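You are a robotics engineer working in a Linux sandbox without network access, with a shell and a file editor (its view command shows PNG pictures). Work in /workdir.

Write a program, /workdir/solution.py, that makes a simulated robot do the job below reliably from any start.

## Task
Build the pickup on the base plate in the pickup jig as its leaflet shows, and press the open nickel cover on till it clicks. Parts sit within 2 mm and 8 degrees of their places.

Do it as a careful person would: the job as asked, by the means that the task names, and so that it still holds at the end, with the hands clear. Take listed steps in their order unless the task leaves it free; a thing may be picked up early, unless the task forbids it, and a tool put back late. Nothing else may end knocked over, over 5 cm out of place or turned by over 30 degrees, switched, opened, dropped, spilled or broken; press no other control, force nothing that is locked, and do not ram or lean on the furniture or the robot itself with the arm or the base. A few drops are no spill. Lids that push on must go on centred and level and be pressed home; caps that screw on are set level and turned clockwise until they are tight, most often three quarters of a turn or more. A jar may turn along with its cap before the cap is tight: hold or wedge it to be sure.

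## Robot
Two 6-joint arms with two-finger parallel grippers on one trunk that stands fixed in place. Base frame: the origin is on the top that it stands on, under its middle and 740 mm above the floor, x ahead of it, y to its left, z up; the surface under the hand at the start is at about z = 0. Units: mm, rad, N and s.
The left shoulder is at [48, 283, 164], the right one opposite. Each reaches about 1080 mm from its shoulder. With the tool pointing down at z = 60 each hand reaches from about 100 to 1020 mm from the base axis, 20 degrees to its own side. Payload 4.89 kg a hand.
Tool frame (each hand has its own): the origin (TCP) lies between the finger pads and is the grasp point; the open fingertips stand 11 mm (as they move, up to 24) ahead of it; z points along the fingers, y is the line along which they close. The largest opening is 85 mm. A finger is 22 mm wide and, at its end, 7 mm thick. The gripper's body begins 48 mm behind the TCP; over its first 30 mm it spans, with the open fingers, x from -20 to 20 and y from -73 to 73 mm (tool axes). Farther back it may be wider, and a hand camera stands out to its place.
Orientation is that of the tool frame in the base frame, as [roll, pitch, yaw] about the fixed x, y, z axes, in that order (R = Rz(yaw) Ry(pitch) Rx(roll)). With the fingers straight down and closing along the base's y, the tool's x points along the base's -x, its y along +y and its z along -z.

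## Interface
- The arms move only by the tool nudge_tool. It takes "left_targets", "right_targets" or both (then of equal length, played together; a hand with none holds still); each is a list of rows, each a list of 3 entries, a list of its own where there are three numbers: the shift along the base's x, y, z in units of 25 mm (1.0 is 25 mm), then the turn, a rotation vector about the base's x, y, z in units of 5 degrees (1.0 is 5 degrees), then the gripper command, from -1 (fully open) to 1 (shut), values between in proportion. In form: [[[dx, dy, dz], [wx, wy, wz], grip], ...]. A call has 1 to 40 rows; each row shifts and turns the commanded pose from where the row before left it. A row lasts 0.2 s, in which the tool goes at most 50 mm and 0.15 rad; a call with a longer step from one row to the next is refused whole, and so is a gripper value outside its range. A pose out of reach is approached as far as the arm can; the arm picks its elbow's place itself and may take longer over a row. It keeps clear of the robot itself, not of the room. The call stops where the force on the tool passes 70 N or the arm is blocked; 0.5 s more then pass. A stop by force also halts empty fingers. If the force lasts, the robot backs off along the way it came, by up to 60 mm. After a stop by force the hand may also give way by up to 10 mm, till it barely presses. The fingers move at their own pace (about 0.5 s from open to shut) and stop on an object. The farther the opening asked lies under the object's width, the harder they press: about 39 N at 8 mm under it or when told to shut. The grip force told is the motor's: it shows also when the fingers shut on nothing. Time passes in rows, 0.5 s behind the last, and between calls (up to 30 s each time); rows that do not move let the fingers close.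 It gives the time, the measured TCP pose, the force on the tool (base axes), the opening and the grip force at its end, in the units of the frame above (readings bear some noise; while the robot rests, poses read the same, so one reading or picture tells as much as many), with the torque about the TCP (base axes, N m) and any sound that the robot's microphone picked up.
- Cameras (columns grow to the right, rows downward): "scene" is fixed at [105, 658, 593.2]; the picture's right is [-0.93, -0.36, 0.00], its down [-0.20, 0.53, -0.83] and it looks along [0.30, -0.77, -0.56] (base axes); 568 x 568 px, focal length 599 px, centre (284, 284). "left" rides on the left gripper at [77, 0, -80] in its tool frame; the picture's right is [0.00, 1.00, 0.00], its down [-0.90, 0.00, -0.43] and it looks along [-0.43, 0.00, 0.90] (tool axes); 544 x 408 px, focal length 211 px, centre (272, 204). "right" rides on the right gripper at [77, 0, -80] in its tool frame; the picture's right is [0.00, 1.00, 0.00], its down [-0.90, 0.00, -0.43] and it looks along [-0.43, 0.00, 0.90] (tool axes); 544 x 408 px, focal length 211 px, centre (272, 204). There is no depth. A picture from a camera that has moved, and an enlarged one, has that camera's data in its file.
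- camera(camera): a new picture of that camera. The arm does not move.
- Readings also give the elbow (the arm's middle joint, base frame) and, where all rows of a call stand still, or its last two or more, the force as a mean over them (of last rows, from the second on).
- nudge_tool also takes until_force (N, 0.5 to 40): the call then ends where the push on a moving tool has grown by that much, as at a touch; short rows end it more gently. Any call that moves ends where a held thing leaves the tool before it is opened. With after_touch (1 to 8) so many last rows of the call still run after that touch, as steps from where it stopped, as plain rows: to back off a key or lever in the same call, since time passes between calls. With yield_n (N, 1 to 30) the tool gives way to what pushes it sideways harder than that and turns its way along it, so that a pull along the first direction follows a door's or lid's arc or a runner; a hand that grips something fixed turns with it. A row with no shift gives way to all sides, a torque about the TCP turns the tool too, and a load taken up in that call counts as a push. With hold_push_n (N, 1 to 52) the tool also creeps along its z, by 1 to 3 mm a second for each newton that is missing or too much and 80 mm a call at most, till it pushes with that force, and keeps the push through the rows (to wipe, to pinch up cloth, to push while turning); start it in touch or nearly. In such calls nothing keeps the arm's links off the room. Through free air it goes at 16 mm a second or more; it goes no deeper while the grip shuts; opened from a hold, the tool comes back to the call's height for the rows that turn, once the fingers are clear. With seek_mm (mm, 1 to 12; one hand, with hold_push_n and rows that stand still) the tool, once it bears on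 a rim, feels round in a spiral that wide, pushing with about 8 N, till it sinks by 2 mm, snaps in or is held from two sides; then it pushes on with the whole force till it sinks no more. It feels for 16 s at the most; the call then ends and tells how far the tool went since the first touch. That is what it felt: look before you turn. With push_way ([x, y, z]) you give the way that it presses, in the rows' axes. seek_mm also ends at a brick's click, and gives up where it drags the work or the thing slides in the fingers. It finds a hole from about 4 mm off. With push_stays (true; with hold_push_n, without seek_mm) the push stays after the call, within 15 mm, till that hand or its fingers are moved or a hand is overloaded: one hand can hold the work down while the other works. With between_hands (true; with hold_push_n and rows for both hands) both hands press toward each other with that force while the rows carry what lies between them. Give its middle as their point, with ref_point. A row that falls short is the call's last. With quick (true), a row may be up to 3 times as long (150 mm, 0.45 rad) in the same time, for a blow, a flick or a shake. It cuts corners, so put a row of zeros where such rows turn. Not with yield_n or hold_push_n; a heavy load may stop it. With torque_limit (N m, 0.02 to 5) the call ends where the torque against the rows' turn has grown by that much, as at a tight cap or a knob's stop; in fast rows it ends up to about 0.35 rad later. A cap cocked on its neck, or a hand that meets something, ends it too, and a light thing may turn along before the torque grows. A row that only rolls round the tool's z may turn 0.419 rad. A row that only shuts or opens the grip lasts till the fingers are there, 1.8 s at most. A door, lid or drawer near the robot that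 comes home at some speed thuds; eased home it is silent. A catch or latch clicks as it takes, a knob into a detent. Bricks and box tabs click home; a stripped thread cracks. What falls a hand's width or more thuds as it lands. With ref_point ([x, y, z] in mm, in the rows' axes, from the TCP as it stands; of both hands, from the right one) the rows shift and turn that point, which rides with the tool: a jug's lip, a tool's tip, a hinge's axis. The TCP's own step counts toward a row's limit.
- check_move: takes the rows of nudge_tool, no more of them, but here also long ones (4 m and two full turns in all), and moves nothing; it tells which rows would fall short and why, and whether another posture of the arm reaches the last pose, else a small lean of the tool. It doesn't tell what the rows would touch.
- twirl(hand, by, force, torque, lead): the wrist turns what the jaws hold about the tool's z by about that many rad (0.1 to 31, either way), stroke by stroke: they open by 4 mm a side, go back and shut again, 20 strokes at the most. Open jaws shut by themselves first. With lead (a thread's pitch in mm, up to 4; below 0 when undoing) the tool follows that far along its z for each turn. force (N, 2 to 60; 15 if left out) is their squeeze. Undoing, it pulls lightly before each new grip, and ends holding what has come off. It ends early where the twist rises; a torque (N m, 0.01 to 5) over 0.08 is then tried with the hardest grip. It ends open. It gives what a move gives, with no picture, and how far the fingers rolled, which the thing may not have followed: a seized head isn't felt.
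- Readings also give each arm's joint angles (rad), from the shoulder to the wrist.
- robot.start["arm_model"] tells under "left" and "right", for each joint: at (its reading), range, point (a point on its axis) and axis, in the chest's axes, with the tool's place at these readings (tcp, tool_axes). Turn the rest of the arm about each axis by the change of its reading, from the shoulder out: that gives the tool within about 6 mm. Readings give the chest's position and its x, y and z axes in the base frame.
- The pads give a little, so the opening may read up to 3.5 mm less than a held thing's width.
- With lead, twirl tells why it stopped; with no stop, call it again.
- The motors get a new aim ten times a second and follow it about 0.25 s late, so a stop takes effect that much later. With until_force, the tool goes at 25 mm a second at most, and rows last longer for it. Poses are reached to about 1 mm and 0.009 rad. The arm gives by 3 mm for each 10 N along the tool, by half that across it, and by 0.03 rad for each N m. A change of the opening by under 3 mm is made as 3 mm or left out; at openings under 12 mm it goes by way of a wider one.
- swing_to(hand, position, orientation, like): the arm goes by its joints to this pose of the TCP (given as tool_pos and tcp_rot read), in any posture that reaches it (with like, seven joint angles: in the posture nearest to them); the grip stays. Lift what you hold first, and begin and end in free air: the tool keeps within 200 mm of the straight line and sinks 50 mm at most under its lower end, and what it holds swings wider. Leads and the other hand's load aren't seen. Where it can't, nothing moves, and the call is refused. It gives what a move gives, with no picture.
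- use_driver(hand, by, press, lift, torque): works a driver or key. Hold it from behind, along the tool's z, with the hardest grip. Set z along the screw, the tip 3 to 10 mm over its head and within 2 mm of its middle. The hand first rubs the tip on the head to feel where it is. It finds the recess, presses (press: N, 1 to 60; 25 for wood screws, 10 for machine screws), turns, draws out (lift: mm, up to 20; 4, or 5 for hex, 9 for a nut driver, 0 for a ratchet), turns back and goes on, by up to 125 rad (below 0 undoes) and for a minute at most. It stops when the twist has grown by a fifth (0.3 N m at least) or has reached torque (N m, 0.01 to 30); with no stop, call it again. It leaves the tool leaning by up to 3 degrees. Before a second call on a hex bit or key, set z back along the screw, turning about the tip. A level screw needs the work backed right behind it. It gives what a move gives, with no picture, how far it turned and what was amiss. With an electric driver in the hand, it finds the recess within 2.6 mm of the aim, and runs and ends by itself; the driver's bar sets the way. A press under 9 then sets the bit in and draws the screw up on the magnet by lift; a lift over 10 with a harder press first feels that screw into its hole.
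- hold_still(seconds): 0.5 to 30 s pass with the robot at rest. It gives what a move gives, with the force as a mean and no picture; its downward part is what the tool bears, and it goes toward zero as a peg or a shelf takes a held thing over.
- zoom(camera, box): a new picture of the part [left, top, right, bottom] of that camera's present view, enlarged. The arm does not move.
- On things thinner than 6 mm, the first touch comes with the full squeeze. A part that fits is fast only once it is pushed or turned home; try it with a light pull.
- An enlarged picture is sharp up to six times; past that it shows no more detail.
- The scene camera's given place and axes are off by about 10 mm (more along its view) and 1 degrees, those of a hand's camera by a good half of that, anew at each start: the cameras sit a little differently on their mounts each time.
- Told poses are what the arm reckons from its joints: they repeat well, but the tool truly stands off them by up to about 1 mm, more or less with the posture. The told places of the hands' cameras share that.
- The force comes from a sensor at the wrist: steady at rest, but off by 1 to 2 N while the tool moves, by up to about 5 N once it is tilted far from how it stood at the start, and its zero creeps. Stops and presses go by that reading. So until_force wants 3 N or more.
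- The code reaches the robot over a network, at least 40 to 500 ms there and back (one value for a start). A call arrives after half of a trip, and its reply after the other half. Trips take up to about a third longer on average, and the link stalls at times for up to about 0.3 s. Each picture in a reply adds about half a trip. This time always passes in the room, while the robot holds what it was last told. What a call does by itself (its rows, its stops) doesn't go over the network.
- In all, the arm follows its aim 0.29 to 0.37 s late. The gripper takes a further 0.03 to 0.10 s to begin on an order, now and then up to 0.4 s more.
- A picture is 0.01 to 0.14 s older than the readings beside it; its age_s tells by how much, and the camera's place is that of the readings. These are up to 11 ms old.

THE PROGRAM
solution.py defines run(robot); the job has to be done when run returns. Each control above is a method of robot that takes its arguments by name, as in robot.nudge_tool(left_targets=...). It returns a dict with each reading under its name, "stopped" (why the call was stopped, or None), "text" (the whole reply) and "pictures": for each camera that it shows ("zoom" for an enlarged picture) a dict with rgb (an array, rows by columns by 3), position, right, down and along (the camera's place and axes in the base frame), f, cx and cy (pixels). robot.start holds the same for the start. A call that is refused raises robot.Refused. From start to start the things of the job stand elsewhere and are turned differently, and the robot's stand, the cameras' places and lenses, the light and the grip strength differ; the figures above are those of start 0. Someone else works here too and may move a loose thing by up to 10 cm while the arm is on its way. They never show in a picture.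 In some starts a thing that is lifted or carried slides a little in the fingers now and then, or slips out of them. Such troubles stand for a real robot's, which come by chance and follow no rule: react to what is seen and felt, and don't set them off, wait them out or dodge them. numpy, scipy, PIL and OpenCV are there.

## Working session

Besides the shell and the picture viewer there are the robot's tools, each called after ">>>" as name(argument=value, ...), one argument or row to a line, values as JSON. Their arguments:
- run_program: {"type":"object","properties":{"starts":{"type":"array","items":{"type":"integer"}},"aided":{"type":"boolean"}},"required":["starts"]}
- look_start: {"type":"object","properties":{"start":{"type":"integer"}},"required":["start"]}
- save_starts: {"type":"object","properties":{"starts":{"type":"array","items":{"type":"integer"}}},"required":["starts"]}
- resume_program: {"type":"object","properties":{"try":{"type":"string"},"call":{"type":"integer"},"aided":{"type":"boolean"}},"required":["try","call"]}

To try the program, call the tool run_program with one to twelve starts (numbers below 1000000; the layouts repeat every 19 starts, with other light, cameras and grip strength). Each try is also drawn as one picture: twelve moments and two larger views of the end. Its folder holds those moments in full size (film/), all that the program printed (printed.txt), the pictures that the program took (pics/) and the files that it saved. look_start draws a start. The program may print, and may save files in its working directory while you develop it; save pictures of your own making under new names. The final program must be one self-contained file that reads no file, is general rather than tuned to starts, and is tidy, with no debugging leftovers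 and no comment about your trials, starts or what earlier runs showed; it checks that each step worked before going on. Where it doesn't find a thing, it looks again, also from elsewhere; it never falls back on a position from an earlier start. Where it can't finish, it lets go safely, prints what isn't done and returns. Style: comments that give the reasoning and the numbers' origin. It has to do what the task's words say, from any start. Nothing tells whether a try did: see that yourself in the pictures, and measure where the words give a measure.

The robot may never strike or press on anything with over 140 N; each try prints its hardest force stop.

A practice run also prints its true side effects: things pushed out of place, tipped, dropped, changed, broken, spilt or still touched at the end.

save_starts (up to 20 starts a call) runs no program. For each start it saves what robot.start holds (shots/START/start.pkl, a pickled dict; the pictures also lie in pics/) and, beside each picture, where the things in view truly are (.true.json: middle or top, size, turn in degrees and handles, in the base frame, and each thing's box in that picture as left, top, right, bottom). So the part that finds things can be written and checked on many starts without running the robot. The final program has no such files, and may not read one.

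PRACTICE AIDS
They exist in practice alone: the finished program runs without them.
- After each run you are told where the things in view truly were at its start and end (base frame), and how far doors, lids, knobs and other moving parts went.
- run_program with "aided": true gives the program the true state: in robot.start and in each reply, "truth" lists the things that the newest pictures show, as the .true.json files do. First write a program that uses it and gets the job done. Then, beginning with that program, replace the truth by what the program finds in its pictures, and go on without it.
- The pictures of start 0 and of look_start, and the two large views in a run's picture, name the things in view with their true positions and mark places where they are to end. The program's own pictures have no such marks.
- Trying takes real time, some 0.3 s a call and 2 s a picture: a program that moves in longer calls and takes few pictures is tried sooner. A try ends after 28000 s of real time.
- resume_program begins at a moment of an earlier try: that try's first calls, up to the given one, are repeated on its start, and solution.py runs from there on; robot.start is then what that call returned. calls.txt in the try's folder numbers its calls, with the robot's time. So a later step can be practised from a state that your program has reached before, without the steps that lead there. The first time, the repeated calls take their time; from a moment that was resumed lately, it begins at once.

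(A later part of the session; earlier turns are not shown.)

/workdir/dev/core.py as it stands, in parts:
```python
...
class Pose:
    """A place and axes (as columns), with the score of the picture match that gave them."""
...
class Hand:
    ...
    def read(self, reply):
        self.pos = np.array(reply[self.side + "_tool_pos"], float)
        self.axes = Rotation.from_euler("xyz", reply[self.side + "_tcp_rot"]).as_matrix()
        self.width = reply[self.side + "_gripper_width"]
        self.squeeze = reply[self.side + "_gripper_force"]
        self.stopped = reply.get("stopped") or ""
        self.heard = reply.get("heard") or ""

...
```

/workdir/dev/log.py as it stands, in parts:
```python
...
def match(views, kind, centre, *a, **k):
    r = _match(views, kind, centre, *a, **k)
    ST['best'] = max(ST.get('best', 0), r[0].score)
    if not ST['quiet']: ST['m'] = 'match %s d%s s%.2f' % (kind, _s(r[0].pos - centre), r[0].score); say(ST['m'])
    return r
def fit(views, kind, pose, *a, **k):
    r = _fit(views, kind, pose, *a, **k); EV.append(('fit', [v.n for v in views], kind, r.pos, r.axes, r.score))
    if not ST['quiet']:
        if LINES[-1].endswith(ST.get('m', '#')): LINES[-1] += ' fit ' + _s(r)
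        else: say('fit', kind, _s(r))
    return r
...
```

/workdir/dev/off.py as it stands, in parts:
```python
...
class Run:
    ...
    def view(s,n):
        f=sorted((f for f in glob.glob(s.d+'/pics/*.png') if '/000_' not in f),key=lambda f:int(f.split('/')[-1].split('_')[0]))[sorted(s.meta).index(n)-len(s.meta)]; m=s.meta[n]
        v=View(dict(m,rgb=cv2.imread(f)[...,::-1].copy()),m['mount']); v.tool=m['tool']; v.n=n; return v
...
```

```bash
cd /workdir; sed -n 420,760p dev/job.py
```

```text
                    # 60 mm is room enough for the fingers round any part; beyond that, near and straight is better.
                    merit = min(room[tuple(cells.T)].min(), 60) - flat_distance(spot, centre) / 100 - abs(swing) / 30
                    spots.append((merit, spot, yaw))
        return [(spot, yaw) for _, spot, yaw in sorted(spots, key=lambda item: -item[0])]

    # Taking parts and setting them down

    def grips(self, seen, offset):
        """The grips within the arm's range, each with a cost: the plain one is cheapest, leaning ones reach further."""
        kind, part = seen.kind, seen.pose
        depth = 2 * top_over_frame(kind, part) + 0.5 if kind == "tumbled slug" else SIZES[kind].depth
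        doubt = 0.0 if seen.flat else 2.0
        costs = {}
        for twist in range(-180, 180, 15 if kind == "slug" else 90):
            # In the pickup the fingers have room beside the magnet, but only at the ends of the other long parts.
            usual = seen.flat and (kind == "slug" or (twist % 180 == 90) == (kind in ("magnet", "tumbled slug")))
            grips = [Grip(kind, twist, 0, offset * usual, depth, doubt, usual)]
            grips += [Grip(kind, twist, pitch, 7 * np.sign(pitch), depth, doubt) for pitch in (-12, -24, -36, 12, 22)]
            if twist % 180 == 0 and kind != "slug":  # with the pads' very edge, for a part that lies against a wall
                edge = 9.7 if kind == "tumbled slug" else 12.5
                grips += [Grip(kind, twist, 0, s * edge, depth, doubt, usual and s * offset > 0) for s in (-1, 1)]
            for grip in grips:
                pos, axes = grip.pose(part)
                wrist = flat_distance(pos - 240 * axes[:, 2], self.hand.base)
                if abs(wrap(yaw_of(axes) - self.hand.heading(pos))) < 155 and 255 < wrist < 930:
                    overhang = max(0, (pos + 100 * axes[:, 0] - self.plate.pos)[0] - 200)  # the camera at the leaflet
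                    slant = abs(part.axes[2, 0 if twist % 180 else 1])  # one finger would meet the part too high
                    costs[grip] = (0.4 * (not grip.usual) + abs(grip.pitch) / 150 + abs(grip.offset - offset) / 50
                                   + abs(yaw_of(axes)) / 3000 + overhang / 50 + 2 * slant)
        return costs

    def take(self, seen, offset):
        """Takes the part with the cheapest grip, counting the edges that show where the fingers would go as a cost."""
        part, costs = seen.pose, self.grips(seen, offset)
        _, flat, _ = flatten(seen.view, part.pos - UP * 0.3 * SIZES[seen.kind].height, 64, 0.8)
        clutter, blocked = np.linalg.norm(directions(flat, 0.3), axis=2), 0
        while costs and blocked < 6:
            grip = min(costs, key=lambda grip: costs[grip] + clutter[grip.footprint(part)].mean())
            del costs[grip]
            if self.can_reach(*grip.pose(part)):
                if self.grasp(grip, part):
                    return grip
                clutter[grip.footprint(part)] += 0.6
                blocked += 1
        raise Lost("the fingers found no room round the %s" % seen.kind)

    def grasp(self, grip, part):
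        """Measures the part twice more on the way down, and lifts it. False where the fingers land on something."""
        hand, kind, depth = self.hand, grip.kind, grip.depth
        self.travel(*grip.pose(part))
        hand.open_to(grip.opening)
        part = self.measure(kind, part, 3.5, 0.6)
        if part:
            if self.lower(grip.pose(part)[0] + UP * (depth + 9)) > 2:
                return False
            part = self.measure(kind, part, 4.0, 0.5)
        if not part:
            raise Lost("the %s is no longer there" % kind)
        pos, axes = grip.pose(part)
        hand.move(pos + UP * (depth + 6), axes)
        if self.lower(pos - UP * grip.doubt, step=1.2) > max(1.3, depth - 5) + 2 * grip.doubt:
            return False
        # The squeeze grows by about 4 N for each mm asked under the width. Coils and cover get all of it; bars and
        # slugs about 14 N, since a hard squeeze on their few mm of face would flick them away if they slid.
        hand.open_to(grip.width - (4.5 if depth < 6 else 10))
        if hand.squeeze < 5 or abs(hand.width - grip.width) > 2.5:
            raise Lost("the fingers did not close on the %s" % kind)
        # The closing fingers have centred the part between them and turned it square to them.
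        axes = hand.axes.T @ about_z(yaw_of(hand.axes) - grip.twist)
        self.held, hand.loaded = Pose((part.pos - hand.pos) @ hand.axes * [1, 0, 1], axes), True
        hand.move(hand.aim + UP * 8, step=3)
        return True

    def release(self, margin=8.0):
        """Opens by no more than margin, so that the fingers keep clear of what stands beside them, and lifts."""
        hand = self.hand
        self.held, hand.loaded = None, False
        hand.open_to(hand.width + margin)
        hand.move(hand.aim + UP * 20, step=5)

    def set_down(self, spot, axes, margin=8.0):
        """Lowers the held part over the spot until it or the fingers touch, and lets go."""
        lowest = max(-(axes @ [edge, 0, fingertip(self.hand.width)])[2] for edge in (-11, 11))
        pos = spot + UP * lowest
        self.travel(pos, axes)
        if self.lower(pos + UP * 20) < 1.5:
            self.lower(pos - UP * 2, 3.0, 0.8)
        self.release(margin)

    def park(self, pitch):
        """Sets the held part down in the open, from where it can be taken afresh."""
        for spot, yaw in self.free_spots(0)[:20]:
            axes = tool_axes(yaw, pitch)
            if self.can_reach(spot + UP * 20, axes):
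                return self.set_down(spot, axes)
        raise Stuck("there is no free spot on the bench")

    def turn_over(self, seen):
        """One move toward setting a fallen part upright: into the yard, or, if it lies there, over by a quarter turn.

        For that it is taken at a pitch of -65 and put at +21. Any steeper, the gripper's body would meet the bench;
        the 4 degrees that are missing the part settles by itself. The leaning hand needs a free lane of 170 mm.
        """
        kind, part = seen.kind, seen.pose
        across = 90 * (kind == "tumbled slug")  # a slug is stood on its end, other parts are rolled about their length
        if self.yard:
            spot, yaw = self.yard
            twist = yaw - yaw_of(part.axes)
            if seen.flat and flat_distance(part.pos, spot) < 30 and abs(wrap(twist - across, 180)) < 20:
                # The part is to stick out beyond the pads, so that it is what lands on the bench.
                offset, depth = (-9.3, 5.4) if across else (-14.0, SIZES[kind].height + 0.5)
                if self.grasp(Grip(kind, 90 * round(twist / 90), -65, offset, depth), part):
                    return self.set_down(spot, tool_axes(yaw, 21))
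        self.survey()
        self.yard = next(((spot, yaw) for spot, yaw in self.free_spots(170)[:40]
                          if self.can_reach(spot + UP * 18, tool_axes(yaw, -65))), None)
        if not self.yard:
            raise Stuck("there is no room on the bench to set the %s upright" % kind)
        spot, yaw = self.yard
        grip = self.take(seen, 0.0)
        self.set_down(spot, tool_axes(yaw + wrap(across + grip.twist, 180), grip.pitch), 4.0 if across else 8.0)

    # Building

    def seat(self, step):
        base = self.coil if step in SLUGS else self.plate
        return Pose(base.at(*step.place), base.axes)

    def sight(self):
        """A picture of the pickup, in which what takes the next part is measured anew.

        The plate has about 1 mm of play in the jig and the coils 0.4 mm on their pins, so each part can shift them.
        """
        view = self.hand.look(self.plate.at(0, 0, 8), 105)
        to_come = self.to_do[0 if self.held else 1:]  # with empty fingers the step in work may be on already
        if CREAM_COIL in to_come:
            shape = "plate" if BLACK_COIL in to_come else "plate's free half"
            self.plate = self.measure(shape, self.plate, 2.5, 0.5, view) or self.plate
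        elif self.coil and to_come:
            self.coil = self.measure("cream coil", self.coil, 2.5, 0.5, view) or self.coil
            black = to_come == [COVER] and self.measure("black coil", self.seat(BLACK_COIL), 2.5, 0.5, view)
            if black:  # the cover has to pass over both coils
                halfway = turn(turn_vector(black.axes @ self.coil.axes.T) / 2)
                self.plate = Pose((black.pos + self.coil.pos) / 2 - UP * BLACK_COIL.place[2], halfway @ self.coil.axes)
        return view

    def inspect(self):
        """Looks at the pickup with the fingers 30 mm beyond it, so that they do not hide it from the camera."""
        axes = tool_axes(wrap(yaw_of(self.plate.axes), 180))
        self.travel(self.plate.pos - 30 * axes[:, 0], axes)
        return self.sight()

    def seated(self, step, view, slack=0.0):
        """Whether the part shows in its place, well within the task's 2 mm and 8 degrees.

        The camera looks on at a slant, so a part that stands too high shows shifted as well.
        """
        target = self.seat(step)
        if step in SLUGS:  # an empty hole has much the same outline, but the colour of the bobbin
            part = self.measure("slug top", target, 2.5, 0.5, view)
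            if not part or flat_distance(part.pos, target.pos) > 1.4 + slack:
                return False
            top = colour(view, arc(part.pos, 0.8, 8)[:, :3])
            bobbin = colour(view, [target.at(u, v, -3) for u in (-5.5, 5.5) for v in (-2, 0, 2)])
            return blueness(top) > 1.13 * blueness(bobbin)
        # Magnet and spacers lie loose. Coils and cover cannot be off by much, but may have shifted the plate with them.
        limit = 1.3 if step in (MAGNET, *SPACERS) else 3.0 if step == COVER else 2.0
        least = 0.75 if step == COVER else 0.6  # the plate and the coils alone bear out half of the cover's edges
        part = self.measure(step.kind, target, max(2.5, limit + 0.5), least, view)
        return bool(part and flat_distance(part.pos, target.pos) < limit + slack
                    and abs(wrap(yaw_of(part.axes) - yaw_of(target.axes))) < 3)

    def check_hold(self, kind):
        """Measures the part in the fingers. False where it has slid or turned too far to be built in from this grip."""
        hand, small = self.hand, kind == "slug"
        part = Pose(hand.pos + hand.axes @ self.held.pos, hand.axes @ self.held.axes)
        view = hand.look(part.at(0, 0, -5 * small), 40 if small else 105)
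        shape = "held slug" if small else kind
        # The search is wide, lest a part that has slid by a rim's width be matched by the wrong edge.
        found = match([view], shape, part.pos, 8, [part.axes], 0.15 if small else 0.3)[0]
        seen = fit([view], shape, found, [1, 1, 0.1, 0, 0, 0] if small else [1, 1, 0.2, 0.01, 0.01, 0.02], (4, 3, 2))
        # A spacer's ends are hidden by the pads, which centre it anyway. They also hide much of a slug.
        inner = Pose((seen.pos - hand.pos) @ hand.axes * [1, kind != "spacer", 1], hand.axes.T @ seen.axes)
        if found.score < (0.35 if small else 0.5) or abs(inner.pos[0] - self.held.pos[0]) > 1.5:
            return False
        self.held = inner
        return True

    def tool_for(self, step):
        """The tool's pose with the held part in its seat, and the camera on the robot's side where it can be."""
        target = self.seat(step)
        twist = 0 if step in SLUGS else yaw_of(DOWN @ self.held.axes)
        ahead = self.hand.heading(target.pos) if step == MAGNET else 0
        axes = tool_axes(ahead + wrap(yaw_of(target.axes) - twist - ahead, 180))
        return target.pos - axes @ self.held.pos, axes

    def line_up(self, step):
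        """Brings the part's lower end over its seat.

        Shifts come in steps of about 1 mm; the rest is made up by tilting, whose steps move that end by 0.3 mm.
        """
        hand, height = self.hand, SIZES[step.kind].height
        tip = self.held.at(0, 0, -height)
        aim = self.seat(step).at(0, 0, -height) + AIMS[self.insertions[step] % len(AIMS)]
        self.insertions[step] += 1
        for _ in range(3):
            miss = (aim - hand.pos - hand.axes @ tip) * [1, 1, 0]
            if np.linalg.norm(miss) < 0.25:
                break
            if np.linalg.norm(miss) > 0.7:
                hand.move(hand.aim + 0.7 * miss)
            else:
                hand.move(hand.aim, turn(np.cross(miss, UP) / max(tip[2], 30)) @ hand.aim_axes)

    def insert(self, kind, z):
        """Lowers the part with a light push, and tells whether it went in rather than landing on a pin or a rim."""
        xy = self.hand.aim[:2]
        if kind == "slug":  # 3.6 mm into its hole the fingertips are about to meet the coil; it slides home from there
            return self.lower([*xy, z + 7.4], 5, 0.6) < 1.4
        # Aiming 2.5 mm too low makes up for the arm's give. A part that missed is left at least 7 mm high.
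        left = self.lower([*xy, z - 2.5], 8 if "coil" in kind else 6, 0.7) - 2.5
        return left < (5.0 if kind == "cover" else 2.8)

    def put(self, step):
        """Builds the held part in and lets go. False, still holding it, where that cannot be done from this grip."""
        hand = self.hand
        pos, axes = self.tool_for(step)
        beyond = 60 if step == MAGNET else 30  # that far past its seat, the held part does not hide it
        self.travel(pos - beyond * axes[:, 0], axes)
        if not self.check_hold(step.kind):
            return False
        if step.hides:
            view = self.sight()
            disturbed = [other for other in step.hides if not self.seated(other, view, 0.5)]
            if disturbed:
                self.to_do[:0] = disturbed
                return False
        for _ in range(4):
            # Part and seat are measured from one pose close to the last, so that the errors of both cancel.
            pos, axes = self.tool_for(step)
            hand.move(pos - beyond * axes[:, 0] + UP * (step.entry + 16), axes, step=15)
            if not self.check_hold(step.kind):
                return False
            self.sight()
            pos, axes = self.tool_for(step)
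            hand.move(pos + UP * (step.entry + 8), axes, step=15)
            hand.move(pos + UP * (step.entry + 2), step=3)
            self.line_up(step)
            if self.insert(step.kind, pos[2]):
                self.release(5.5 if step.kind == "spacer" else 8.0)  # the jig's walls stand close to a spacer's ends
                return True
            hand.move([*hand.aim[:2], pos[2] + step.entry + 16], step=5)
        return False

    def attempt(self, step):
        """Finds the step's part and brings it one move further: upright, into the open, or into its seat."""
        seen = self.find(step.kind)
        # Near the pads' edge a slug shows to the camera, and the fingers that hold a spacer stay clear of the pins.
        offset = {"slug": 6.0, "spacer": np.copysign(10.0, (self.plate.axes @ step.place)[0])}.get(step.kind, 0.0)
        try:
            if seen.kind != step.kind:
                self.turn_over(seen)
            else:
                grip = self.take(seen, offset)
                if not (grip.usual and self.put(step)):
                    self.park(grip.pitch)
        except Lost:
            self.release()
        self.last_seen = self.hand.pos

    def click_cover(self):
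        """Presses on both ends of the cover's rim, a fingertip on each, until the latch is heard.

        A push fit takes up to 24 N. That is more than the friction of the pads passes on, so it is not pressed in the
        grip. The arm gives by 3 mm for each 10 N, so the aim lies well under the rim.
        """
        hand = self.hand
        for force in (32, 40, 40):
            cover = self.measure("cover", self.seat(COVER), 3.5, 0.75, self.inspect()) or self.seat(COVER)
            hand.open_to(61)  # the tips then span 30.5 to 37.5 mm from the middle, the rim 32.4 to 36.5
            touch = cover.pos + UP * fingertip(hand.width)
            hand.move(touch + UP * 8, tool_axes(wrap(yaw_of(cover.axes), 180)), step=8)
            self.lower(touch - UP * 19, force, 0.7)
            clicked = "snap" in hand.heard or "click" in hand.heard
            for _ in range(2):  # the robot may end the first move as the load leaves the fingers
                hand.move([*hand.aim[:2], touch[2] + 15], step=4)
            if clicked:
                return
        raise Stuck("the cover is on but did not click")

    def build(self):
        """A step is done only when a picture shows its part in place. The leaflet's order holds throughout."""
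        self.set_up()
        attempts = Counter()
        while self.to_do:
            step = self.to_do[0]
            attempts[step] += 1
            if attempts[step] > 16:  # setting an overturned part upright and building it in takes four
                raise Stuck("the %s could not be put in its place" % step.kind)
            self.attempt(step)
            view = self.inspect()
            while self.to_do and attempts[self.to_do[0]] and self.seated(self.to_do[0], view):
                self.last_seen = None
                if self.to_do.pop(0) == CREAM_COIL:
                    # With the large parts gone from the bench, a new survey shows the slugs that they hid.
                    self.coil, self.tiles = self.seat(CREAM_COIL), []
        self.click_cover()

    def stand_clear(self):
        """Sets down whatever is still held, and lifts the hand off the work."""
        if self.held:
            try:
                self.park(0)
            except (Lost, Stuck):
                self.hand.loaded = False
                self.lower([*self.hand.aim[:2], self.bench + 25], 3.0)
                self.release()
        if self.hand:
            self.hand.move([*self.hand.aim[:2], max(self.hand.aim[2], 220)], step=15)


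def run(robot):
    job = Job(robot)
    try:
        job.build()
    except (Stuck, robot.Refused) as reason:
        undone = [step.kind for step in job.to_do] + ["the cover's click"]
        print("Stopped: %s. Not done: %s." % (reason, ", ".join(undone)))
    job.stand_clear()
```

```bash
cd /workdir; cat dev/vis.py; cat dev/log.py
```

```text
# ---------------------------------------------------------------------------------------------------------------------
# What the things look like. Their metal mirrors the room, so they are told by their edges rather than their colour.
# A shape is an array with a row for each point on an edge: its place, then the edge's direction there.

POLES = np.arange(-25.0, 26.0, 10.0)  # six poles along a coil, 10 mm apart
LYING = turn([np.pi / 2, 0, 0])


def line(a, b, count, trim=0.5):
    a, b = np.array(a, float), np.array(b, float)
    way = (b - a) / np.linalg.norm(b - a)
    return np.c_[np.linspace(a + trim * way, b - trim * way, count), np.tile(way, (count, 1))]


def arc(centre, radius, count, start=0.0, end=2 * np.pi):
    a = start + (np.arange(count) + 0.5) / count * (end - start)
    flat = np.zeros(count)
    return np.c_[np.c_[np.cos(a), np.sin(a), flat] * radius + centre, -np.sin(a), np.cos(a), flat]


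def outline(a, b, radius, counts, z=0.0):
    """A rounded rectangle of half sizes a and b; counts are the points on an end, a side and a corner."""
    across, along, corner = counts
    edges = []
    for k, (i, j) in enumerate(((1, 1), (-1, 1), (-1, -1), (1, -1))):
        edges.append(arc([i * (a - radius), j * (b - radius), z], radius, corner, k * np.pi / 2, (k + 1) * np.pi / 2))
    for s in (1, -1):
        edges.append(line([s * a, -s * b, z], [s * a, s * b, z], along, radius + 0.6))
        edges.append(line([s * a, s * b, z], [-s * a, s * b, z], across, radius + 0.6))
    return np.vstack(edges)


def flanks(centre, radius, low, high, eye, count):
    """The two sides of an upright cylinder as they show from eye."""
    way = np.array([eye[1] - centre[1], centre[0] - eye[0]])
    way *= radius / max(np.linalg.norm(way), 1e-9)
    return np.vstack([line([*(centre + way), low], [*(centre + way), high], count),
                      line([*(centre - way), high], [*(centre - way), low], count)])


def placed(edges, pos, axes):
    return np.c_[edges[:, :3] @ axes.T + pos, edges[:, 3:] @ axes.T]


def plate_edges(eye):
    """The base plate, 41.2 x 72.8 mm, and the four pins that take the coils."""
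    pins = [flanks(np.array([a * 9.0, b * 30.5]), 1.17, 1.2, 9.3, eye, 10) for a in (-1, 1) for b in (-1, 1)]
    return np.vstack([outline(20.58, 36.38, 0.4, (20, 36, 0))] + pins)


def coil_edges(pole=0.0, lift=0.0):
    """A coil's flange, 17.7 x 68 mm, with its pin holes and, given their radius, its screw heads or slug holes."""
    poles = [arc([0, y, lift], pole, 14) for y in POLES if pole]
    pin_holes = [arc([0, y, 0], 1.56, 8) for y in (-30.5, 30.5)]
    return np.vstack([outline(8.86, 34.0, 8.2, (1, 20, 6))] + poles + pin_holes)


def tipped_coil_edges(eye):
    """A coil on its side: the upper rims of its two 1.4 mm flanges, and the winding's ends between them."""
    rim = np.array([edge for edge in outline(8.86, 34.0, 8.2, (1, 10, 3)) if edge[0] > 1])
    flanges = [placed(rim, [u, 0, -8.86], turn([0, -np.pi / 2, 0])) for u in (-5.5, -4.1, 4.1, 5.5)]
    return np.vstack(flanges + [line([-4, v, -8.86], [4, v, -8.86], 12) for v in (-33.3, 33.3)])


def cover_edges(window):
    """The cover's rim, 41.3 x 73 mm, and its opening, which lies at the bottom when the cover is overturned."""
    return np.r_[outline(20.67, 36.5, 4.1, (14, 24, 3)), outline(15.67, 32.35, 2.0, (14, 24, 2), window)]


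def slug_edges(eye):
    """A slug, 4.9 x 14 mm with 0.8 mm chamfers, about its middle: the ends and sides that show from eye."""
    near, side = np.copysign(1.0, eye[2]), np.arctan2(eye[1], eye[0])
    end_on = abs(eye[2]) / np.linalg.norm(eye)
    end = [arc([0, 0, 7 * near], 1.6, 14), arc([0, 0, 6.2 * near], 2.44, 14)]
    sides = [flanks(np.zeros(2), 2.44, -6.2, 6.2, eye, 12), arc([0, 0, -6.2 * near], 2.44, 8, side - 1.1, side + 1.1)]
    if end_on > 0.6:
        return np.vstack(end if end_on > 0.99 else end + sides)
    return np.vstack(sides + [arc([0, 0, 7 * near], 1.6, 6, side + 1.9, side + 4.4),
                              arc([0, 0, 6.2 * near], 2.44, 6, side - 1.0, side + 1.0),
                              arc([0, 0, -7 * near], 1.6, 6, side - 1.2, side + 1.2)])


def standing_slug_edges(eye):
    return slug_edges(eye + 7 * UP) - [0, 0, 7, 0, 0, 0]


def finger_edges(eye):
    """The camera-side faces of both fingers, 22 mm wide and 20 mm open, from the middle between their tips."""
    edges = [line([11, s * y, 8], [11, s * y, 35], 14) for s in (-1, 1) for y in (11.6, 16.6)]
    return np.vstack(edges + [line([11, s * 11.6, z], [11, s * 16.6, z], 8) for s in (-1, 1) for z in (4.0, 37.5)])


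# Each shape as a function of the camera's place in the thing's frame.
EDGES = {
    # The jig's board, 80 x 127 mm and 14 mm under the plate's top, with the plate in its middle.
    "jig": lambda eye: np.r_[outline(40.0, 63.5, 1.0, (14, 22, 0), -14.0), outline(20.58, 36.38, 0.4, (8, 14, 0))],
    "plate": plate_edges,
    "plate's free half": lambda eye: np.array([edge for edge in plate_edges(eye) if edge[0] < -2]),
    "fingers": finger_edges,
    "magnet": lambda eye: outline(6.25, 31.0, 0.2, (10, 20, 0)),
    "spacer": lambda eye: outline(4.04, 27.0, 0.2, (10, 20, 0)),
    "black coil": lambda eye: coil_edges(2.83, 0.4),
    "cream coil": lambda eye: coil_edges(2.68, 0.0),
    "cover": lambda eye: cover_edges(0.0),
    "slug": standing_slug_edges,
    "held slug": lambda eye: np.array([edge for edge in standing_slug_edges(eye) if not -9 < edge[2] < 0]),
    "slug top": lambda eye: np.r_[arc([0, 0, 0], 1.6, 14), arc([0, 0, -0.8], 2.44, 14)],
    # The ways in which a fallen part can come to lie.
    "tumbled slug": lambda eye: placed(slug_edges(eye @ LYING), 0, LYING),
    "tipped magnet": lambda eye: outline(2.0, 31.0, 0.2, (8, 20, 0)),
    "tipped spacer": lambda eye: outline(2.0, 27.0, 0.2, (8, 20, 0)),
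    "tipped coil": tipped_coil_edges,
    "tipped cover": lambda eye: outline(8.55, 35.7, 0.2, (12, 24, 0)),
    "overturned coil": lambda eye: coil_edges(),
    "overturned cover": lambda eye: cover_edges(-16.5),
}


# ---------------------------------------------------------------------------------------------------------------------
# Finding shapes in pictures: match searches coarsely, fit then settles on the edges to a fraction of a pixel.

def flatten(view, centre, half, cell):
    """The picture redrawn on a level grid round centre, as if seen from straight above: grid, image, what shows."""
    ticks = [np.arange(-n, n + 1) * cell for n in np.ceil(np.broadcast_to(half, 2) / cell).astype(int)]
    grid = np.stack(np.meshgrid(*ticks, [0.0], indexing="ij"), -1)[:, :, 0] + centre
    pixels = view.project(grid).astype(np.float32)
    coarser = cell * view.f / max((centre - view.eye) @ view.axes[:, 2], 50.0)  # pixels to a cell; blur against alias
    image = cv2.GaussianBlur(view.image, (0, 0), 0.4 * coarser) if coarser > 1.4 else view.image
    flat = cv2.remap(image, pixels[..., 0], pixels[..., 1], cv2.INTER_LINEAR, borderMode=cv2.BORDER_REPLICATE)
    return grid, flat, view.shows(grid)


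def directions(flat, faint=0.15):
    """Edge directions as doubled angles, so light on dark equals dark on light; of length 1 once well over faint."""
    gx, gy = cv2.Sobel(flat, -1, 0, 1, scale=1 / 8), cv2.Sobel(flat, -1, 1, 0, scale=1 / 8)
    field = np.dstack([(gx * gx - gy * gy).sum(2), (2 * gx * gy).sum(2)])
    return field / (np.linalg.norm(field, axis=2, keepdims=True) + np.float32(faint ** 2))


def match(views, kind, centre, half, turns, cell, count=1):
    """The count best poses within half of centre, at its height. The score is 1 where all edges run as the shape's."""
    centre = np.asarray(centre, float)
    rim = int(np.ceil((20 if "slug" in kind else 90 if kind == "jig" else 48) / cell))  # the shape's reach, in cells
    scores = 0
    for view in views:
        grid, flat, shown = flatten(view, centre, np.add(half, rim * cell), cell)
        field = directions(flat) * shown[..., None]
        maps = []
        for axes in turns:
            # Points above or below the grid are cast onto it along their lines of sight.
            edges = placed(EDGES[kind](axes.T @ (view.eye - centre)), centre, axes)
            a, b = (view.eye + (p - view.eye) * (centre[2] - view.eye[2]) / (p[:, 2:] - view.eye[2]) - centre
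                    for p in (edges[:, :3], edges[:, :3] + 0.05 * edges[:, 3:]))
            along = (b - a)[:, :2] @ [1, 1j]
            doubled = -(along / (np.abs(along) + 1e-12)) ** 2 / len(along)
            stamp = np.zeros((2 * rim + 1, 2 * rim + 1, 2), np.float32)
            cells = np.clip(np.round(a[:, :2] / cell).astype(int) + rim, 0, 2 * rim)
            np.add.at(stamp, tuple(cells.T), np.c_[doubled.real, doubled.imag])
            maps.append(cv2.matchTemplate(field, stamp, cv2.TM_CCORR))
        scores = scores + np.array(maps) / len(views)
    peaks, which = scores.max(0), scores.argmax(0)
    found = []
    for _ in range(count):
        i, j = np.unravel_index(peaks.argmax(), peaks.shape)
        found.append(Pose(grid[i + rim, j + rim], turns[which[i, j]], peaks[i, j]))
        cv2.circle(peaks, (int(j), int(i)), int(10 / cell), -1.0, -1)  # within 10 mm it would be the same thing again
    return found


def nearest_edges(view, pixels, normals, reach):
    """For each pixel: how far along its normal the likeliest edge within reach lies, and a weight from 0 to 1."""
    steps = np.arange(-reach - 2, reach + 2.01, 0.5)
    along = np.c_[-normals[:, 1], normals[:, 0]]
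    profile = 0
    for side in (-1.5, 0, 1.5):  # three cuts side by side average the grain out
        at = (pixels[:, None] + steps[:, None] * normals[:, None] + side * along[:, None]).astype(np.float32)
        profile = profile + cv2.remap(view.image, at[..., 0], at[..., 1], cv2.INTER_LINEAR,
                                      borderMode=cv2.BORDER_REPLICATE) / 3
    slope, steps = np.linalg.norm(profile[:, 2:] - profile[:, :-2], axis=2), steps[1:-1]
    middle = slope[:, 1:-1]
    peaks = (middle >= slope[:, :-2]) & (middle > slope[:, 2:])
    merit = peaks * np.sqrt(middle) * np.exp(-0.5 * (steps[1:-1] / reach) ** 2)  # strong and near
    chosen, rows = merit.argmax(1) + 1, np.arange(len(pixels))
    a, b, c = (slope[rows, chosen + k] for k in (-1, 0, 1))
    offsets = steps[chosen] + 0.25 * (a - c) / np.minimum(a - 2 * b + c, -1e-6)  # the top of a parabola through them
    return offsets, np.clip((b - 0.12) / 0.3, 0, 1) * (merit.max(1) > 0)  # grain alone gives slopes of about 0.1


def adjust(model, spread, views, reaches):
    """The x with which the edges model(x, view) lie on those of the pictures, and the share that lies within a pixel.

    spread is how far each entry of x is expected to be off (0 holds it). There is a round for each of the reaches.
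    """
    spread = np.array(spread, float)
    free = np.flatnonzero(spread)
    x = np.zeros(len(spread))
    for reach in reaches:
        slopes, offsets, weights = [], [], []
        for view in views:
            edges = model(x, view)
            pixels = view.project(edges[:, :3])
            along = view.project(edges[:, :3] + 0.05 * edges[:, 3:]) - pixels
            normals = np.c_[along[:, 1], -along[:, 0]] / (np.linalg.norm(along, axis=1, keepdims=True) + 1e-12)
            shown = view.shows(edges[:, :3])
            offset, weight = nearest_edges(view, pixels, normals, reach)
            nudged = [view.project(model(x + 1e-3 * spread * (np.arange(len(x)) == i), view)[:, :3]) for i in free]
            slopes.append((1e3 * ((np.array(nudged) - pixels) * normals).sum(2)).T[shown])
            offsets.append(offset[shown])
            weights.append(weight[shown])
        slopes, offsets, weights = np.vstack(slopes), np.concatenate(offsets), np.concatenate(weights)
        step = np.zeros(len(free))
        for _ in range(8):  # reweighted least squares: the edges of shadows and reflections drop out
            w = weights / (1 + ((offsets - slopes @ step) / max(0.5, reach / 4)) ** 2) ** 2
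            step = np.linalg.solve((slopes.T * w) @ slopes + np.eye(len(free)),
                                   (slopes.T * w) @ offsets - x[free] / spread[free])
        x[free] += step * spread[free]
    agree = (np.abs(offsets - slopes @ step) < 1.0) * weights
    return x, agree.sum() / max(len(agree), 20)


def fit(views, kind, pose, spread, reaches=(5, 3, 2, 2)):
    """Refines a pose. spread: its expected errors along the base's axes (mm), then about its own (rad)."""
    shapes = {view: EDGES[kind](pose.axes.T @ (view.eye - pose.pos)) for view in views}

    def moved(x):
        return pose.pos + x[:3], pose.axes @ turn(x[3:])

    x, quality = adjust(lambda x, view: placed(shapes[view], *moved(x)), spread, views, reaches)
    return Pose(*moved(x), quality)


def triangulate(views, kind, pose):
    """The pose where the lines of sight of two views pass each other.

    The told arm poses are off by up to 1 mm, so the lines miss; the second camera is shifted to make them meet.
    """
    alone = [best(fit([view], kind, Pose(pose.at(u, v, 0), pose.axes), [1, 1, 0, 0, 0, 0.03], (3, 2, 2))
                  for u in (0, -1, 1) for v in (0, -1, 1)) for view in views]
    rays = [(view.eye - part.pos) / (view.eye - part.pos)[2] for view, part in zip(views, alone)]
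    apart, parallax = alone[1].pos - alone[0].pos, rays[0] - rays[1]
    higher = apart @ parallax / (parallax @ parallax + 1e-3)
    views[1].eye = views[1].eye - (apart - higher * parallax)
    return Pose(alone[0].pos + higher * rays[0], alone[0].axes)


def glints(view, centre, half):
    """Spots under 7 mm across that stand out in blue, as steel does on wood: from afar a slug has hardly an outline."""
    grid, flat, shown = flatten(view, centre, half, 0.5)
    blue = ndimage.gaussian_filter(flat[..., 2], 1.5)
    shine = blue / ndimage.grey_opening(blue, 15)
    return grid[shown & (shine > 1.12) & (shine == ndimage.maximum_filter(shine, 21))]


def colours(view, points):
    pixels = view.project(np.asarray(points, float)).astype(np.float32)[None]
    return cv2.remap(view.image, pixels[..., 0], pixels[..., 1], cv2.INTER_LINEAR,
                     borderMode=cv2.BORDER_REPLICATE)[0] ** 2 - 8


def colour(view, points):
    return np.median(colours(view, points), axis=0)


def blueness(rgb):
    """Blue over red. Only ratios of it are used, since the cameras' colour casts differ."""
    return (rgb[..., 2] + 5) / (rgb[..., 0] + 5)


# ---------------- dev logger (not part of the final program) ----------------
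import pickle, functools, time, traceback
np.set_printoptions(precision=2, suppress=True, linewidth=220)
EV = []; ST = dict(n=0, depth=0, quiet=0, t=0, truth=None)
def _s(x):
    if isinstance(x, Pose):
        return 'P(%.2f %.2f %.2f y%.1f t%.1f s%.2f)' % (*x.pos, yaw_of(x.axes), np.degrees(np.arccos(min(1, abs(x.axes[2, 2])))), x.score)
    if isinstance(x, Step): return '%s%s' % (x.kind, x.place[:2])
    if isinstance(x, dict): return ''
    if isinstance(x, Grip): return 'G(%d,%d,%.0f)' % (x.twist, x.pitch, x.offset)
    if isinstance(x, View): return 'V%d' % x.n
    if isinstance(x, np.ndarray) and x.shape == (3, 3): return 'R(y%.1f t%.1f)' % (yaw_of(x), np.degrees(np.arccos(min(1, abs(x[2, 2])))))
    if isinstance(x, (list, tuple, np.ndarray)): return '[' + ' '.join(_s(a) for a in list(x)[:8]) + ']'
    if isinstance(x, (float, np.floating)): return '%.2f' % x
    if hasattr(x, '__dict__'): return type(x).__name__
    return str(x)
LINES = ['   0 begin']
def say(*a): LINES.append('%4d %s%s' % (ST['n'], ' ' * ST['depth'], ' '.join(map(str, a))))
class Spy:
    def __init__(s, r): s.r = r; s.start = r.start; s.Refused = r.Refused
    def __getattr__(s, k):
        def f(**kw):
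            j = ST.get('job')
            if j and j.hand and j.wood is not None:
                P = lambda p: p and (p.pos.tolist(), p.axes.tolist())
                EV.append(('state', ST['n'], dict(side=j.hand.side, mount=j.hand.mount.tolist(), plate=P(j.plate), coil=P(j.coil), held=P(j.held), todo=[STEPS.index(t) for t in j.to_do],
                           wood=j.wood.tolist(), grip=j.hand.grip, last=None if j.last_seen is None else j.last_seen.tolist(), lens=j.hand.lens['f'])))
            ST['n'] += 1; r = getattr(s.r, k)(**kw); ST['t'] = r.get('time', ST['t'])
            if r.get('heard') or (r.get('stopped') and 'until_force' not in kw) or 'left the tool' in str(r.get('stopped')): say('!!', r.get('heard'), r.get('stopped'))
            if k == 'check_move' and 'fall short' in r['text']: say('!!', r['text'][:200])
            if r.get('truth'): EV.append(('truth', ST['n'], r['truth']))
            return r
        return f
_vi = View.__init__
def _init(s, picture, mount=np.zeros(6)):
    _vi(s, picture, mount); s.n = ST['n']; h = ST['job'].hand
    EV.append(('view', s.n, dict({k: v for k, v in picture.items() if k != 'rgb'}, mount=np.array(mount), tool=h and (h.pos, h.axes, h.width))))
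View.__init__ = _init
def wrapm(cls, name, pre=False, quiet=False, state=False):
    f = getattr(cls, name)
    def g(s, *a, **k):
        if pre: say('>', name, _s(a), 't=%d' % ST['t'])
        ST['depth'] += 1; ST['quiet'] += quiet
        try: r = f(s, *a, **k)
        except Exception as e:
            if pre: say('X', name, repr(e))
            raise
        finally: ST['depth'] -= 1; ST['quiet'] -= quiet
        h = s if cls is Hand else s.hand
        if not ST['quiet'] and (not pre or r is not None):
            say(name, '' if pre else _s(a), '->', _s(r), *(['at', _s(h.pos), 'F', _s(h.force), 'w', h.width, 'q', h.squeeze, 'STOP' * bool(h.stopped)] if state else []))
        return r
    setattr(cls, name, g)
for n, o in dict(attempt='p', take='p', put='p', calibrate='q', find_jig='q', survey='pq', candidates='q', confirm='q', lower='s', insert='', click_cover='p', check_hold='', seated='',
                 set_down='p', turn_over='p', free_spots='q', park='p', grasp='p', line_up='s', tie_to_fingers='q', let_go='p', inspect='p', release='p').items():
    if hasattr(Job, n): wrapm(Job, n, 'p' in o, 'q' in o, 's' in o)
wrapm(Hand, 'open_to', state=True)
_hr = Hand.read
def _read(s, reply): _hr(s, reply); s.force = np.array(reply[s.side + '_wrist_force'])
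Hand.read = _read
_match, _fit = match, fit
def match(views, kind, centre, *a, **k):
    r = _match(views, kind, centre, *a, **k)
    ST['best'] = max(ST.get('best', 0), r[0].score)
    if not ST['quiet']: ST['m'] = 'match %s d%s s%.2f' % (kind, _s(r[0].pos - centre), r[0].score); say(ST['m'])
    return r
def fit(views, kind, pose, *a, **k):
    r = _fit(views, kind, pose, *a, **k); EV.append(('fit', [v.n for v in views], kind, r.pos, r.axes, r.score))
    if not ST['quiet']:
        if LINES[-1].endswith(ST.get('m', '#')): LINES[-1] += ' fit ' + _s(r)
        else: say('fit', kind, _s(r))
    return r
_cf = Job.confirm
def _confirm(s, *a):
    ST['best'] = 0; k = len(EV); r = _cf(s, *a); f = [e for e in EV[k:] if e[0] == 'fit' and len(e[1]) == 2][0]
    EV[k:] = [e for e in EV[k:] if e[0] != 'fit'] + [f, ('confirm', f[1], a[0], a[1].pos, a[1].axes, a[2], bool(r))]
    LINES[-1] += ' m%.2f ' % ST['best'] + _s(Pose(*f[3:])); return r
Job.confirm = _confirm
_tf = Job.tie_to_fingers
def _tie(s):
    p = s.plate.pos.copy(); k = len(EV); r = _tf(s); F = sorted((e for e in EV[k:] if e[0] == 'fit'), key=lambda e: -e[5])
    EV[k:] = [e for e in EV[k:] if e[0] != 'fit'] + F[:1]; LINES[-1] += ' d%s s%.2f' % (_s(s.plate.pos - p), F[0][5]); return r
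Job.tie_to_fingers = _tie
_ji = Job.__init__
def _jinit(s, robot): _ji(s, robot); ST['job'] = s
Job.__init__ = _jinit
_run = run
def run(robot):
    import builtins, io, contextlib
    out = io.StringIO()
    try:
        with contextlib.redirect_stdout(out): _run(Spy(robot))
    except Exception: out.write(traceback.format_exc())
    j = ST['job']; say('END t=%d' % ST['t'], out.getvalue(), 'mount', j.hand and j.hand.mount * [1, 1, 1, 1e3, 1e3, 1e3], _s(j.plate))
    open('log.txt', 'w').write('\n'.join(LINES) + '\n'); pickle.dump(EV, open('ev.pkl', 'wb'))
    print(out.getvalue()[-600:], 'calls', ST['n'], 't', ST['t'], 'retries', sum(' X ' in l for l in LINES))
```

```bash
cd /workdir; cp dev/job.py dev/old/job_039.py; cat dev/reconf.py; cat dev/st3.py; cat dev/sm.py; ls runs | tail -30
```

```text
exec(open('/workdir/dev/off.py').read()); exec(open('/workdir/dev/job.py').read())
import re
from multiprocessing import Pool
def one(d):
    res=[]
    R=Run(d); j=Job.__new__(Job); st=[e for e in R.ev if e[0]=='state'][-1][2]; j.wood=np.array(st['wood']); j.plate=Pose(st['plate'][0],np.eye(3)); j.bench=j.plate.pos[2]-26; j.to_do=list(STEPS); j.coil=j.plate; j.surveys=0
    class H: base=np.array([60,-420.])
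    j.hand=H; global fit; f0=fit; F=[]
    def fit(v,*a): r=f0(v,*a); (len(v)==2 and F.append(r)); return r
    for l in R.log:
        m=re.match(r' *(\d+) +confirm \[(.*?) P\((\S+) (\S+) (\S+) y(\S+) t(\S+) s\S+ \[(\S+) (\S+) (\S+)\]\]',l)
        if not m or not ('spacer' in m[2] or 'magnet' in m[2]) or int(m[1])>1100 or 'None m0.'in l and float(l.split('None m')[1][:4])<.45: continue
        n=int(m[1]); k=m[2]; g=[float(x) for x in m.groups()[2:]]; vs=[R.view(n-2),R.view(n)]; it=iter(vs); j.overlook=lambda *a: next(it); F.clear()
        r=j.confirm(k,Pose(g[:3],about_z(g[3])),np.array(g[5:])); p=F[0]
        if k=='slug' and abs(p.pos[0]-325)<2 and p.pos[2]>40: continue
        res.append(((k,'-> None' not in l),p.score,'%s:%d %d%s z%.1f t%d'%(d[-2:],n,100*p.score,'+F'[:1+r.flat] if r else '',p.pos[2],np.degrees(np.arccos(min(1,p.axes[2,2]))))))
    return res
res={}
with Pool(2) as P:
  for r in P.map(one,sys.argv[1:]):
    for k,*v in r: res.setdefault(k,[]).append(v)
for k,v in sorted(res.items()): print(k,len(v),' | '.join(x[1] for x in sorted(v)[::-1][:(22 if k[1] else 9)]))
# st3.py prefixes... : confirm outcomes by kind: match score / fit score
import sys,glob,re
res={}
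for pre in sys.argv[1:]:
  for d in sorted(glob.glob('/workdir/runs/%s*'%pre)):
    try: L=open(d+'/log.txt').read().split('\n')
    except: continue
    for l in L:
        m=re.match(r' *(\d+) +confirm \[(.*?) P\(.*-> (None|\[.*\]) m(\S+) P\((\S+) (\S+) (\S+) y\S+ t(\S+) s(\S+)\)',l)
        if m: res.setdefault((m[2],m[3]!='None'),[]).append((float(m[4]),float(m[9]),d[-3:]+':'+m[1]))
for k,v in sorted(res.items()):
    if k[1]: print(k,len(v),'low fit',' '.join('%d/%d'%(100*x[0],100*x[1]) for x in sorted(v,key=lambda x:x[1])[:7]),'| low m',' '.join('%d/%d'%(100*x[0],100*x[1]) for x in sorted(v)[:5]))
    else: print(k,len(v),' '.join('%d/%d(%s)'%(100*x[0],100*x[1],x[2]) for x in sorted(v)[::-1][:11]))
# sm.py runprefix : one-line-per-event summary of irregularities
import sys,glob,re
for d in sorted(glob.glob('/workdir/runs/%s*'%sys.argv[1]),key=lambda d:int(d.split('start')[1])):
    try: L=open(d+'/log.txt').read().split('\n')
    except: print(d,'no log'); continue
    out=[]; last=None; step=''
    for l in L:
        m=re.match(r' *(\d+) +(.*)',l)
        if not m: continue
        n,t=m[1],m[2]
        if t.startswith('> attempt'):
            step=t[11:t.index(')')+1].replace(' ','').replace('.0','').replace('(0,0)','').replace('(0,','(')
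            continue
        ev=None
        if t.startswith('X ') and not t.startswith(('X take Lost(\'the fingers did','X take Lost(\'the part','X take Lost(\'the %s'%'x','X turn_over','X park','X attempt')): ev=t.replace('Lost(','').replace('the ','')[:50]
        elif t.startswith('> park'): ev='park'
        elif t.startswith('> turn_over'): ev='turn '+re.sub(r'(\.\d)\d',r'\1',t[14:].split(' s0')[0].split(' s1')[0])
        elif t.startswith('grasp -> False'): ev='blocked'
        elif t.startswith(('press','insert','check_hold','seated','calibrate','tie_to')) and '-> False' in t: ev=t.split(' ')[0]+'F'+('('+t.split('[')[1].split(' V')[0]+')' if t.startswith('seated') and t.split('[')[1].split('(')[0].replace(' ','') not in step else '')
        elif t.startswith('!!') and 'snap' not in t and 'fall short' not in t and 'left the tool' not in t: ev=t[:70]
        elif t.startswith('END'): ev=t[:t.index('mount')] if 'mount' in t else t; step=''
        if ev:
            out.append((' || %s:'%step if step!=last else '')+' %s %s;'%(n,ev)); last=step
    print(d.split('/')[-1]+':',''.join(out)[:int(sys.argv[2]) if len(sys.argv)>2 else 900])
036_start67
036_start68
036_start71
036_start77
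037_start38
037_start60
038_start100
038_start101
038_start102
038_start103
038_start104
038_start105
038_start106
038_start107
038_start108
038_start109
038_start110
038_start111
039_start112
039_start113
039_start114
039_start115
039_start116
039_start117
039_start118
039_start119
039_start120
039_start121
039_start122
039_start123
```

```bash
cd /workdir; cat dev/off.py; grep -h "confirm \[overturned coil" runs/*/log.txt | grep -v -- "-> None" | cut -c1-220; echo; grep -l "confirm \[overturned coil" runs/*/log.txt; python dev/st3.py 036 037 038 039 | cut -c1-330
```

```text
# offline helpers
import pickle,glob,sys,time,json
exec(open('/workdir/dev/core.py').read()); exec(open('/workdir/dev/vis.py').read())
np.set_printoptions(precision=2,suppress=True,linewidth=200)
def sheet(ims,nc,out='/workdir/pics/a.png',sc=1):
    h=max(i.shape[0] for i in ims);w=max(i.shape[1] for i in ims); W=np.zeros((h*((len(ims)+nc-1)//nc),w*nc,3),np.uint8)
    for k,i in enumerate(ims): W[h*(k//nc):h*(k//nc)+i.shape[0],w*(k%nc):w*(k%nc)+i.shape[1]]=i
    cv2.imwrite(out,cv2.resize(W,None,fx=sc,fy=sc,interpolation=cv2.INTER_AREA)[...,::-1])
def draw(v,E,sc=1,text='',im=None,col=(0,255,255)):
    im=cv2.resize(v.rgb,None,fx=sc,fy=sc,interpolation=cv2.INTER_CUBIC).copy() if im is None else im
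    if E is not None:
      for u in v.project(E[:,:3]): cv2.circle(im,tuple(np.round(np.clip(((u+.5)*sc-.5),-999,9999)*8).astype(int)),7,col,-1,cv2.LINE_AA,3)
    cv2.putText(im,text,(4,16),0,.55,(0,255,0),1,cv2.LINE_AA); return im
def load(pat='runs/01[45]*/log.pkl'):
    M=pickle.load(open('/workdir/dev/mounts.pkl','rb'))
    for d in sorted(glob.glob(pat)):
        D=pickle.load(open(d,'rb')); D['m']=M[d][:6]; D['zb']=M[d][8]; D['s']=int(d.split('start')[1].split('/')[0]); yield D
NAMES={'magnet':'bar magnet','spacer':'maple spacer','black coil':'black screw coil','cream coil':'cream slug coil','cover':'open nickel cover','slug':'pole slug'}
def truth(D,k):
    S=[]
    for t in D['truth']:
        if t['name']==NAMES[k] and all(np.linalg.norm(np.subtract(t['centre'],q['centre']))>5 for q in S): S.append(t)
    return S
def show(v,kind,p,sc=1,text='',im=None,col=(0,255,255)): return draw(v,placed(EDGES[kind](p.axes.T@(v.eye-p.pos)),p.pos,p.axes),sc,text,im,col)
class Run:
    def __init__(s,d):
        s.d='/workdir/runs/'+d; s.ev=pickle.load(open(s.d+'/ev.pkl','rb')); s.meta={e[1]:e[2] for e in s.ev if e[0]=='view'}
        s.log=open(s.d+'/log.txt').read().split('\n')
    def view(s,n):
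        f=sorted((f for f in glob.glob(s.d+'/pics/*.png') if '/000_' not in f),key=lambda f:int(f.split('/')[-1].split('_')[0]))[sorted(s.meta).index(n)-len(s.meta)]; m=s.meta[n]
        v=View(dict(m,rgb=cv2.imread(f)[...,::-1].copy()),m['mount']); v.tool=m['tool']; v.n=n; return v
    def pic(s,n,marks=True):
        v=s.view(n); im=draw(v,None,1,'%s:%d'%(s.d.split('/')[-1],n))
        for e in s.ev:
            if marks and e[0]=='fit' and n in e[1] and e[2] in EDGES: show(v,e[2],Pose(e[3],e[4]),1,'',im)
        return im
 208  confirm [overturned coil P(478.41 -16.31 10.95 y-60.0 t0.0 s0.94) [409.97 -95.31 358.09]] -> [overturned coil P(478.67 -16.13 10.95 y-60.8 t0.0 s0.55) V206 True] m0.96 P(478.72 -16.27 11.20 y-60.8 t6.5 s0.82)

runs/028_start1/log.txt
runs/039_start113/log.txt
('black coil', False) 36 98/98(t60:161) 98/86(t71:159) 98/82(122:161) 98/73(116:161) 98/70(t59:162) 98/69(t38:193) 98/67(106:160) 98/64(119:159) 98/63(t57:194) 97/96(t77:226) 97/91(105:243)
('black coil', True) 47 low fit 85/72 86/73 86/78 80/79 82/79 90/80 90/82 | low m 80/79 82/79 83/87 83/90 84/83
('cover', False) 5 82/50(113:683) 76/37(113:632) 59/33(113:586) 53/41(113:562) 53/30(113:590)
('cover', True) 45 low fit 99/70 99/74 99/76 99/77 99/87 98/87 98/88 | low m 98/87 98/88 98/89 98/97 98/98
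('cream coil', False) 4 96/60(113:200) 4/2(t68:195) 4/1(113:204) 2/0(104:194)
('cream coil', True) 42 low fit 96/72 97/74 96/77 98/78 96/80 98/81 95/83 | low m 93/90 94/88 94/90 94/99 95/83
('magnet', True) 50 low fit 77/64 91/76 95/77 99/82 91/83 98/83 98/83 | low m 77/64 86/98 89/97 91/76 91/83
('overturned coil', True) 1 low fit 96/82 | low m 96/82
('overturned cover', False) 4 54/31(113:594) 52/37(113:566) 50/23(113:598) 15/6(113:570)
('overturned cover', True) 2 low fit 97/94 95/99 | low m 95/99 97/94
('slug', False) 314 81/48(t68:416) 81/48(t67:470) 81/44(106:426) 81/43(101:457) 80/41(t57:503) 79/33(122:1094) 78/37(119:380) 77/47(t71:385) 77/46(105:538) 77/43(t67:407) 76/51(111:459)
('slug', True) 244 low fit 82/70 82/72 80/73 80/74 84/74 78/75 84/75 | low m 74/79 74/83 75/77 76/92 76/93
('spacer', False) 15 88/97(t62:547) 87/95(t62:430) 87/94(t62:391) 86/95(t62:508) 85/82(t62:625) 84/95(108:161) 82/83(t62:161) 80/89(108:194) 72/82(t62:586) 70/54(t62:352) 68/74(t62:469)
('spacer', True) 88 low fit 86/69 97/80 98/81 97/83 98/86 98/88 98/88 | low m 85/92 86/69 86/99 92/100 95/100
('tipped cover', False) 8 65/52(113:578) 63/55(113:554) 62/56(113:574) 60/57(113:558) 54/61(113:610) 50/56(113:602) 50/55(113:582) 28/28(113:606)
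('tipped cover', True) 1 low fit 89/79 | low m 89/79
('tipped spacer', False) 5 76/57(t62:165) 73/74(t62:289) 56/57(t62:305) 53/44(t62:309) 50/42(t62:293)
('tipped spacer', True) 11 low fit 78/65 78/66 78/67 82/67 79/67 82/68 79/69 | low m 78/65 78/66 78/67 79/67 79/69
('tumbled slug', False) 118 70/64(t61:556) 68/64(t62:1164) 68/52(t65:619) 65/49(t68:420) 63/39(115:599) 61/56(t61:524) 61/52(t62:1100) 60/49(t57:511) 60/41(115:709) 59/37(115:466) 59/34(122:807)
('tumbled slug', True) 25 low fit 68/83 67/87 74/90 71/92 82/92 83/92 72/92 | low m 67/87 68/83 71/92 71/92 72/92
```

```bash
cd /workdir; grep -n "overturned coil" runs/028_start1/log.txt runs/027_start1/log.txt runs/026_start1/log.txt | cut -c1-230 | head; cat > dev/t_ov.py <<'E'
exec(open('/workdir/dev/off.py').read())
import re
def test(d,kinds):
    R=Run(d)
    for e in R.ev:
        if e[0]=='confirm' and e[2] in kinds and e[6]:
            f=[x for x in R.ev if x[0]=='fit' and x[1]==e[1] and x[2]==e[2]][0]
            vs=[R.view(n) for n in e[1]]; p=Pose(f[3],f[4])
            o=[]
            for k in ('cream coil','black coil','overturned coil'):
                o.append('%s m%.2f m1 %.2f f%.2f'%(k[:5],match(vs,k,p.pos,1,[p.axes],0.3)[0].score,match(vs[:1],k,p.pos,1,[p.axes],0.3)[0].score,fit(vs,k,p,[.3,.3,.5,0,0,0],(3,2)).score))
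            print(d,e[1],e[2],' | '.join(o))
for d in sys.argv[1:]: test(d,('cream coil','black coil','overturned coil'))
E
python dev/t_ov.py 039_start113 039_start114 039_start116 038_start106 2>&1 | tail -20
```

```text
runs/028_start1/log.txt:83: 149 candidates [overturned coil [[[435.50 438.50 -0.03] V137]]] -> []
runs/028_start1/log.txt:93: 177 candidates [overturned coil [[[435.57 308.37 -0.03] V27] [[435.57 548.37 -0.03] V29] [[435.57 788.37 -0.03] V31] [[285.57 788.37 -0.03] V33] [[285.57 548.37 -0.03] V35] [[285.57 308.37 -0.03] V37] [
runs/028_start1/log.txt:94: 181 confirm [overturned coil P(296.57 741.37 10.97 y-20.0 t0.0 s0.90) [309.06 666.43 348.29]] -> None m0.97 P(297.01 741.04 11.26 y-18.2 t0.2 s0.85)
039_start113 [163, 165] black coil cream m0.87 m1 0.90 f0.85 | black m0.89 m1 0.92 f0.81 | overt m0.92 m1 0.92 f0.86
039_start113 [206, 208] overturned coil cream m0.98 m1 0.99 f0.62 | black m0.98 m1 0.99 f0.49 | overt m0.99 m1 0.99 f0.59
039_start113 [253, 255] cream coil cream m0.98 m1 0.99 f0.89 | black m0.98 m1 0.99 f0.62 | overt m0.99 m1 0.99 f0.87
039_start114 [249, 251] black coil cream m0.87 m1 0.91 f0.92 | black m0.90 m1 0.93 f0.91 | overt m0.94 m1 0.94 f0.99
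039_start114 [268, 270] black coil cream m0.87 m1 0.89 f0.93 | black m0.91 m1 0.94 f0.91 | overt m0.93 m1 0.93 f0.98
039_start114 [300, 302] black coil cream m0.90 m1 0.92 f0.93 | black m0.94 m1 0.95 f0.93 | overt m0.92 m1 0.94 f0.86
039_start114 [335, 337] cream coil cream m0.99 m1 0.99 f1.00 | black m0.99 m1 0.99 f0.99 | overt m0.99 m1 0.99 f1.00
039_start116 [163, 165] black coil cream m0.89 m1 0.91 f0.87 | black m0.91 m1 0.93 f0.89 | overt m0.92 m1 0.92 f0.92
039_start116 [196, 198] cream coil cream m0.98 m1 0.98 f0.93 | black m0.99 m1 0.98 f0.74 | overt m0.99 m1 0.99 f0.95
038_start106 [162, 164] black coil cream m0.87 m1 0.91 f0.88 | black m0.90 m1 0.93 f0.87 | overt m0.89 m1 0.91 f0.85
038_start106 [194, 196] cream coil cream m0.99 m1 0.99 f0.86 | black m0.99 m1 0.99 f0.64 | overt m0.99 m1 0.99 f0.80
```

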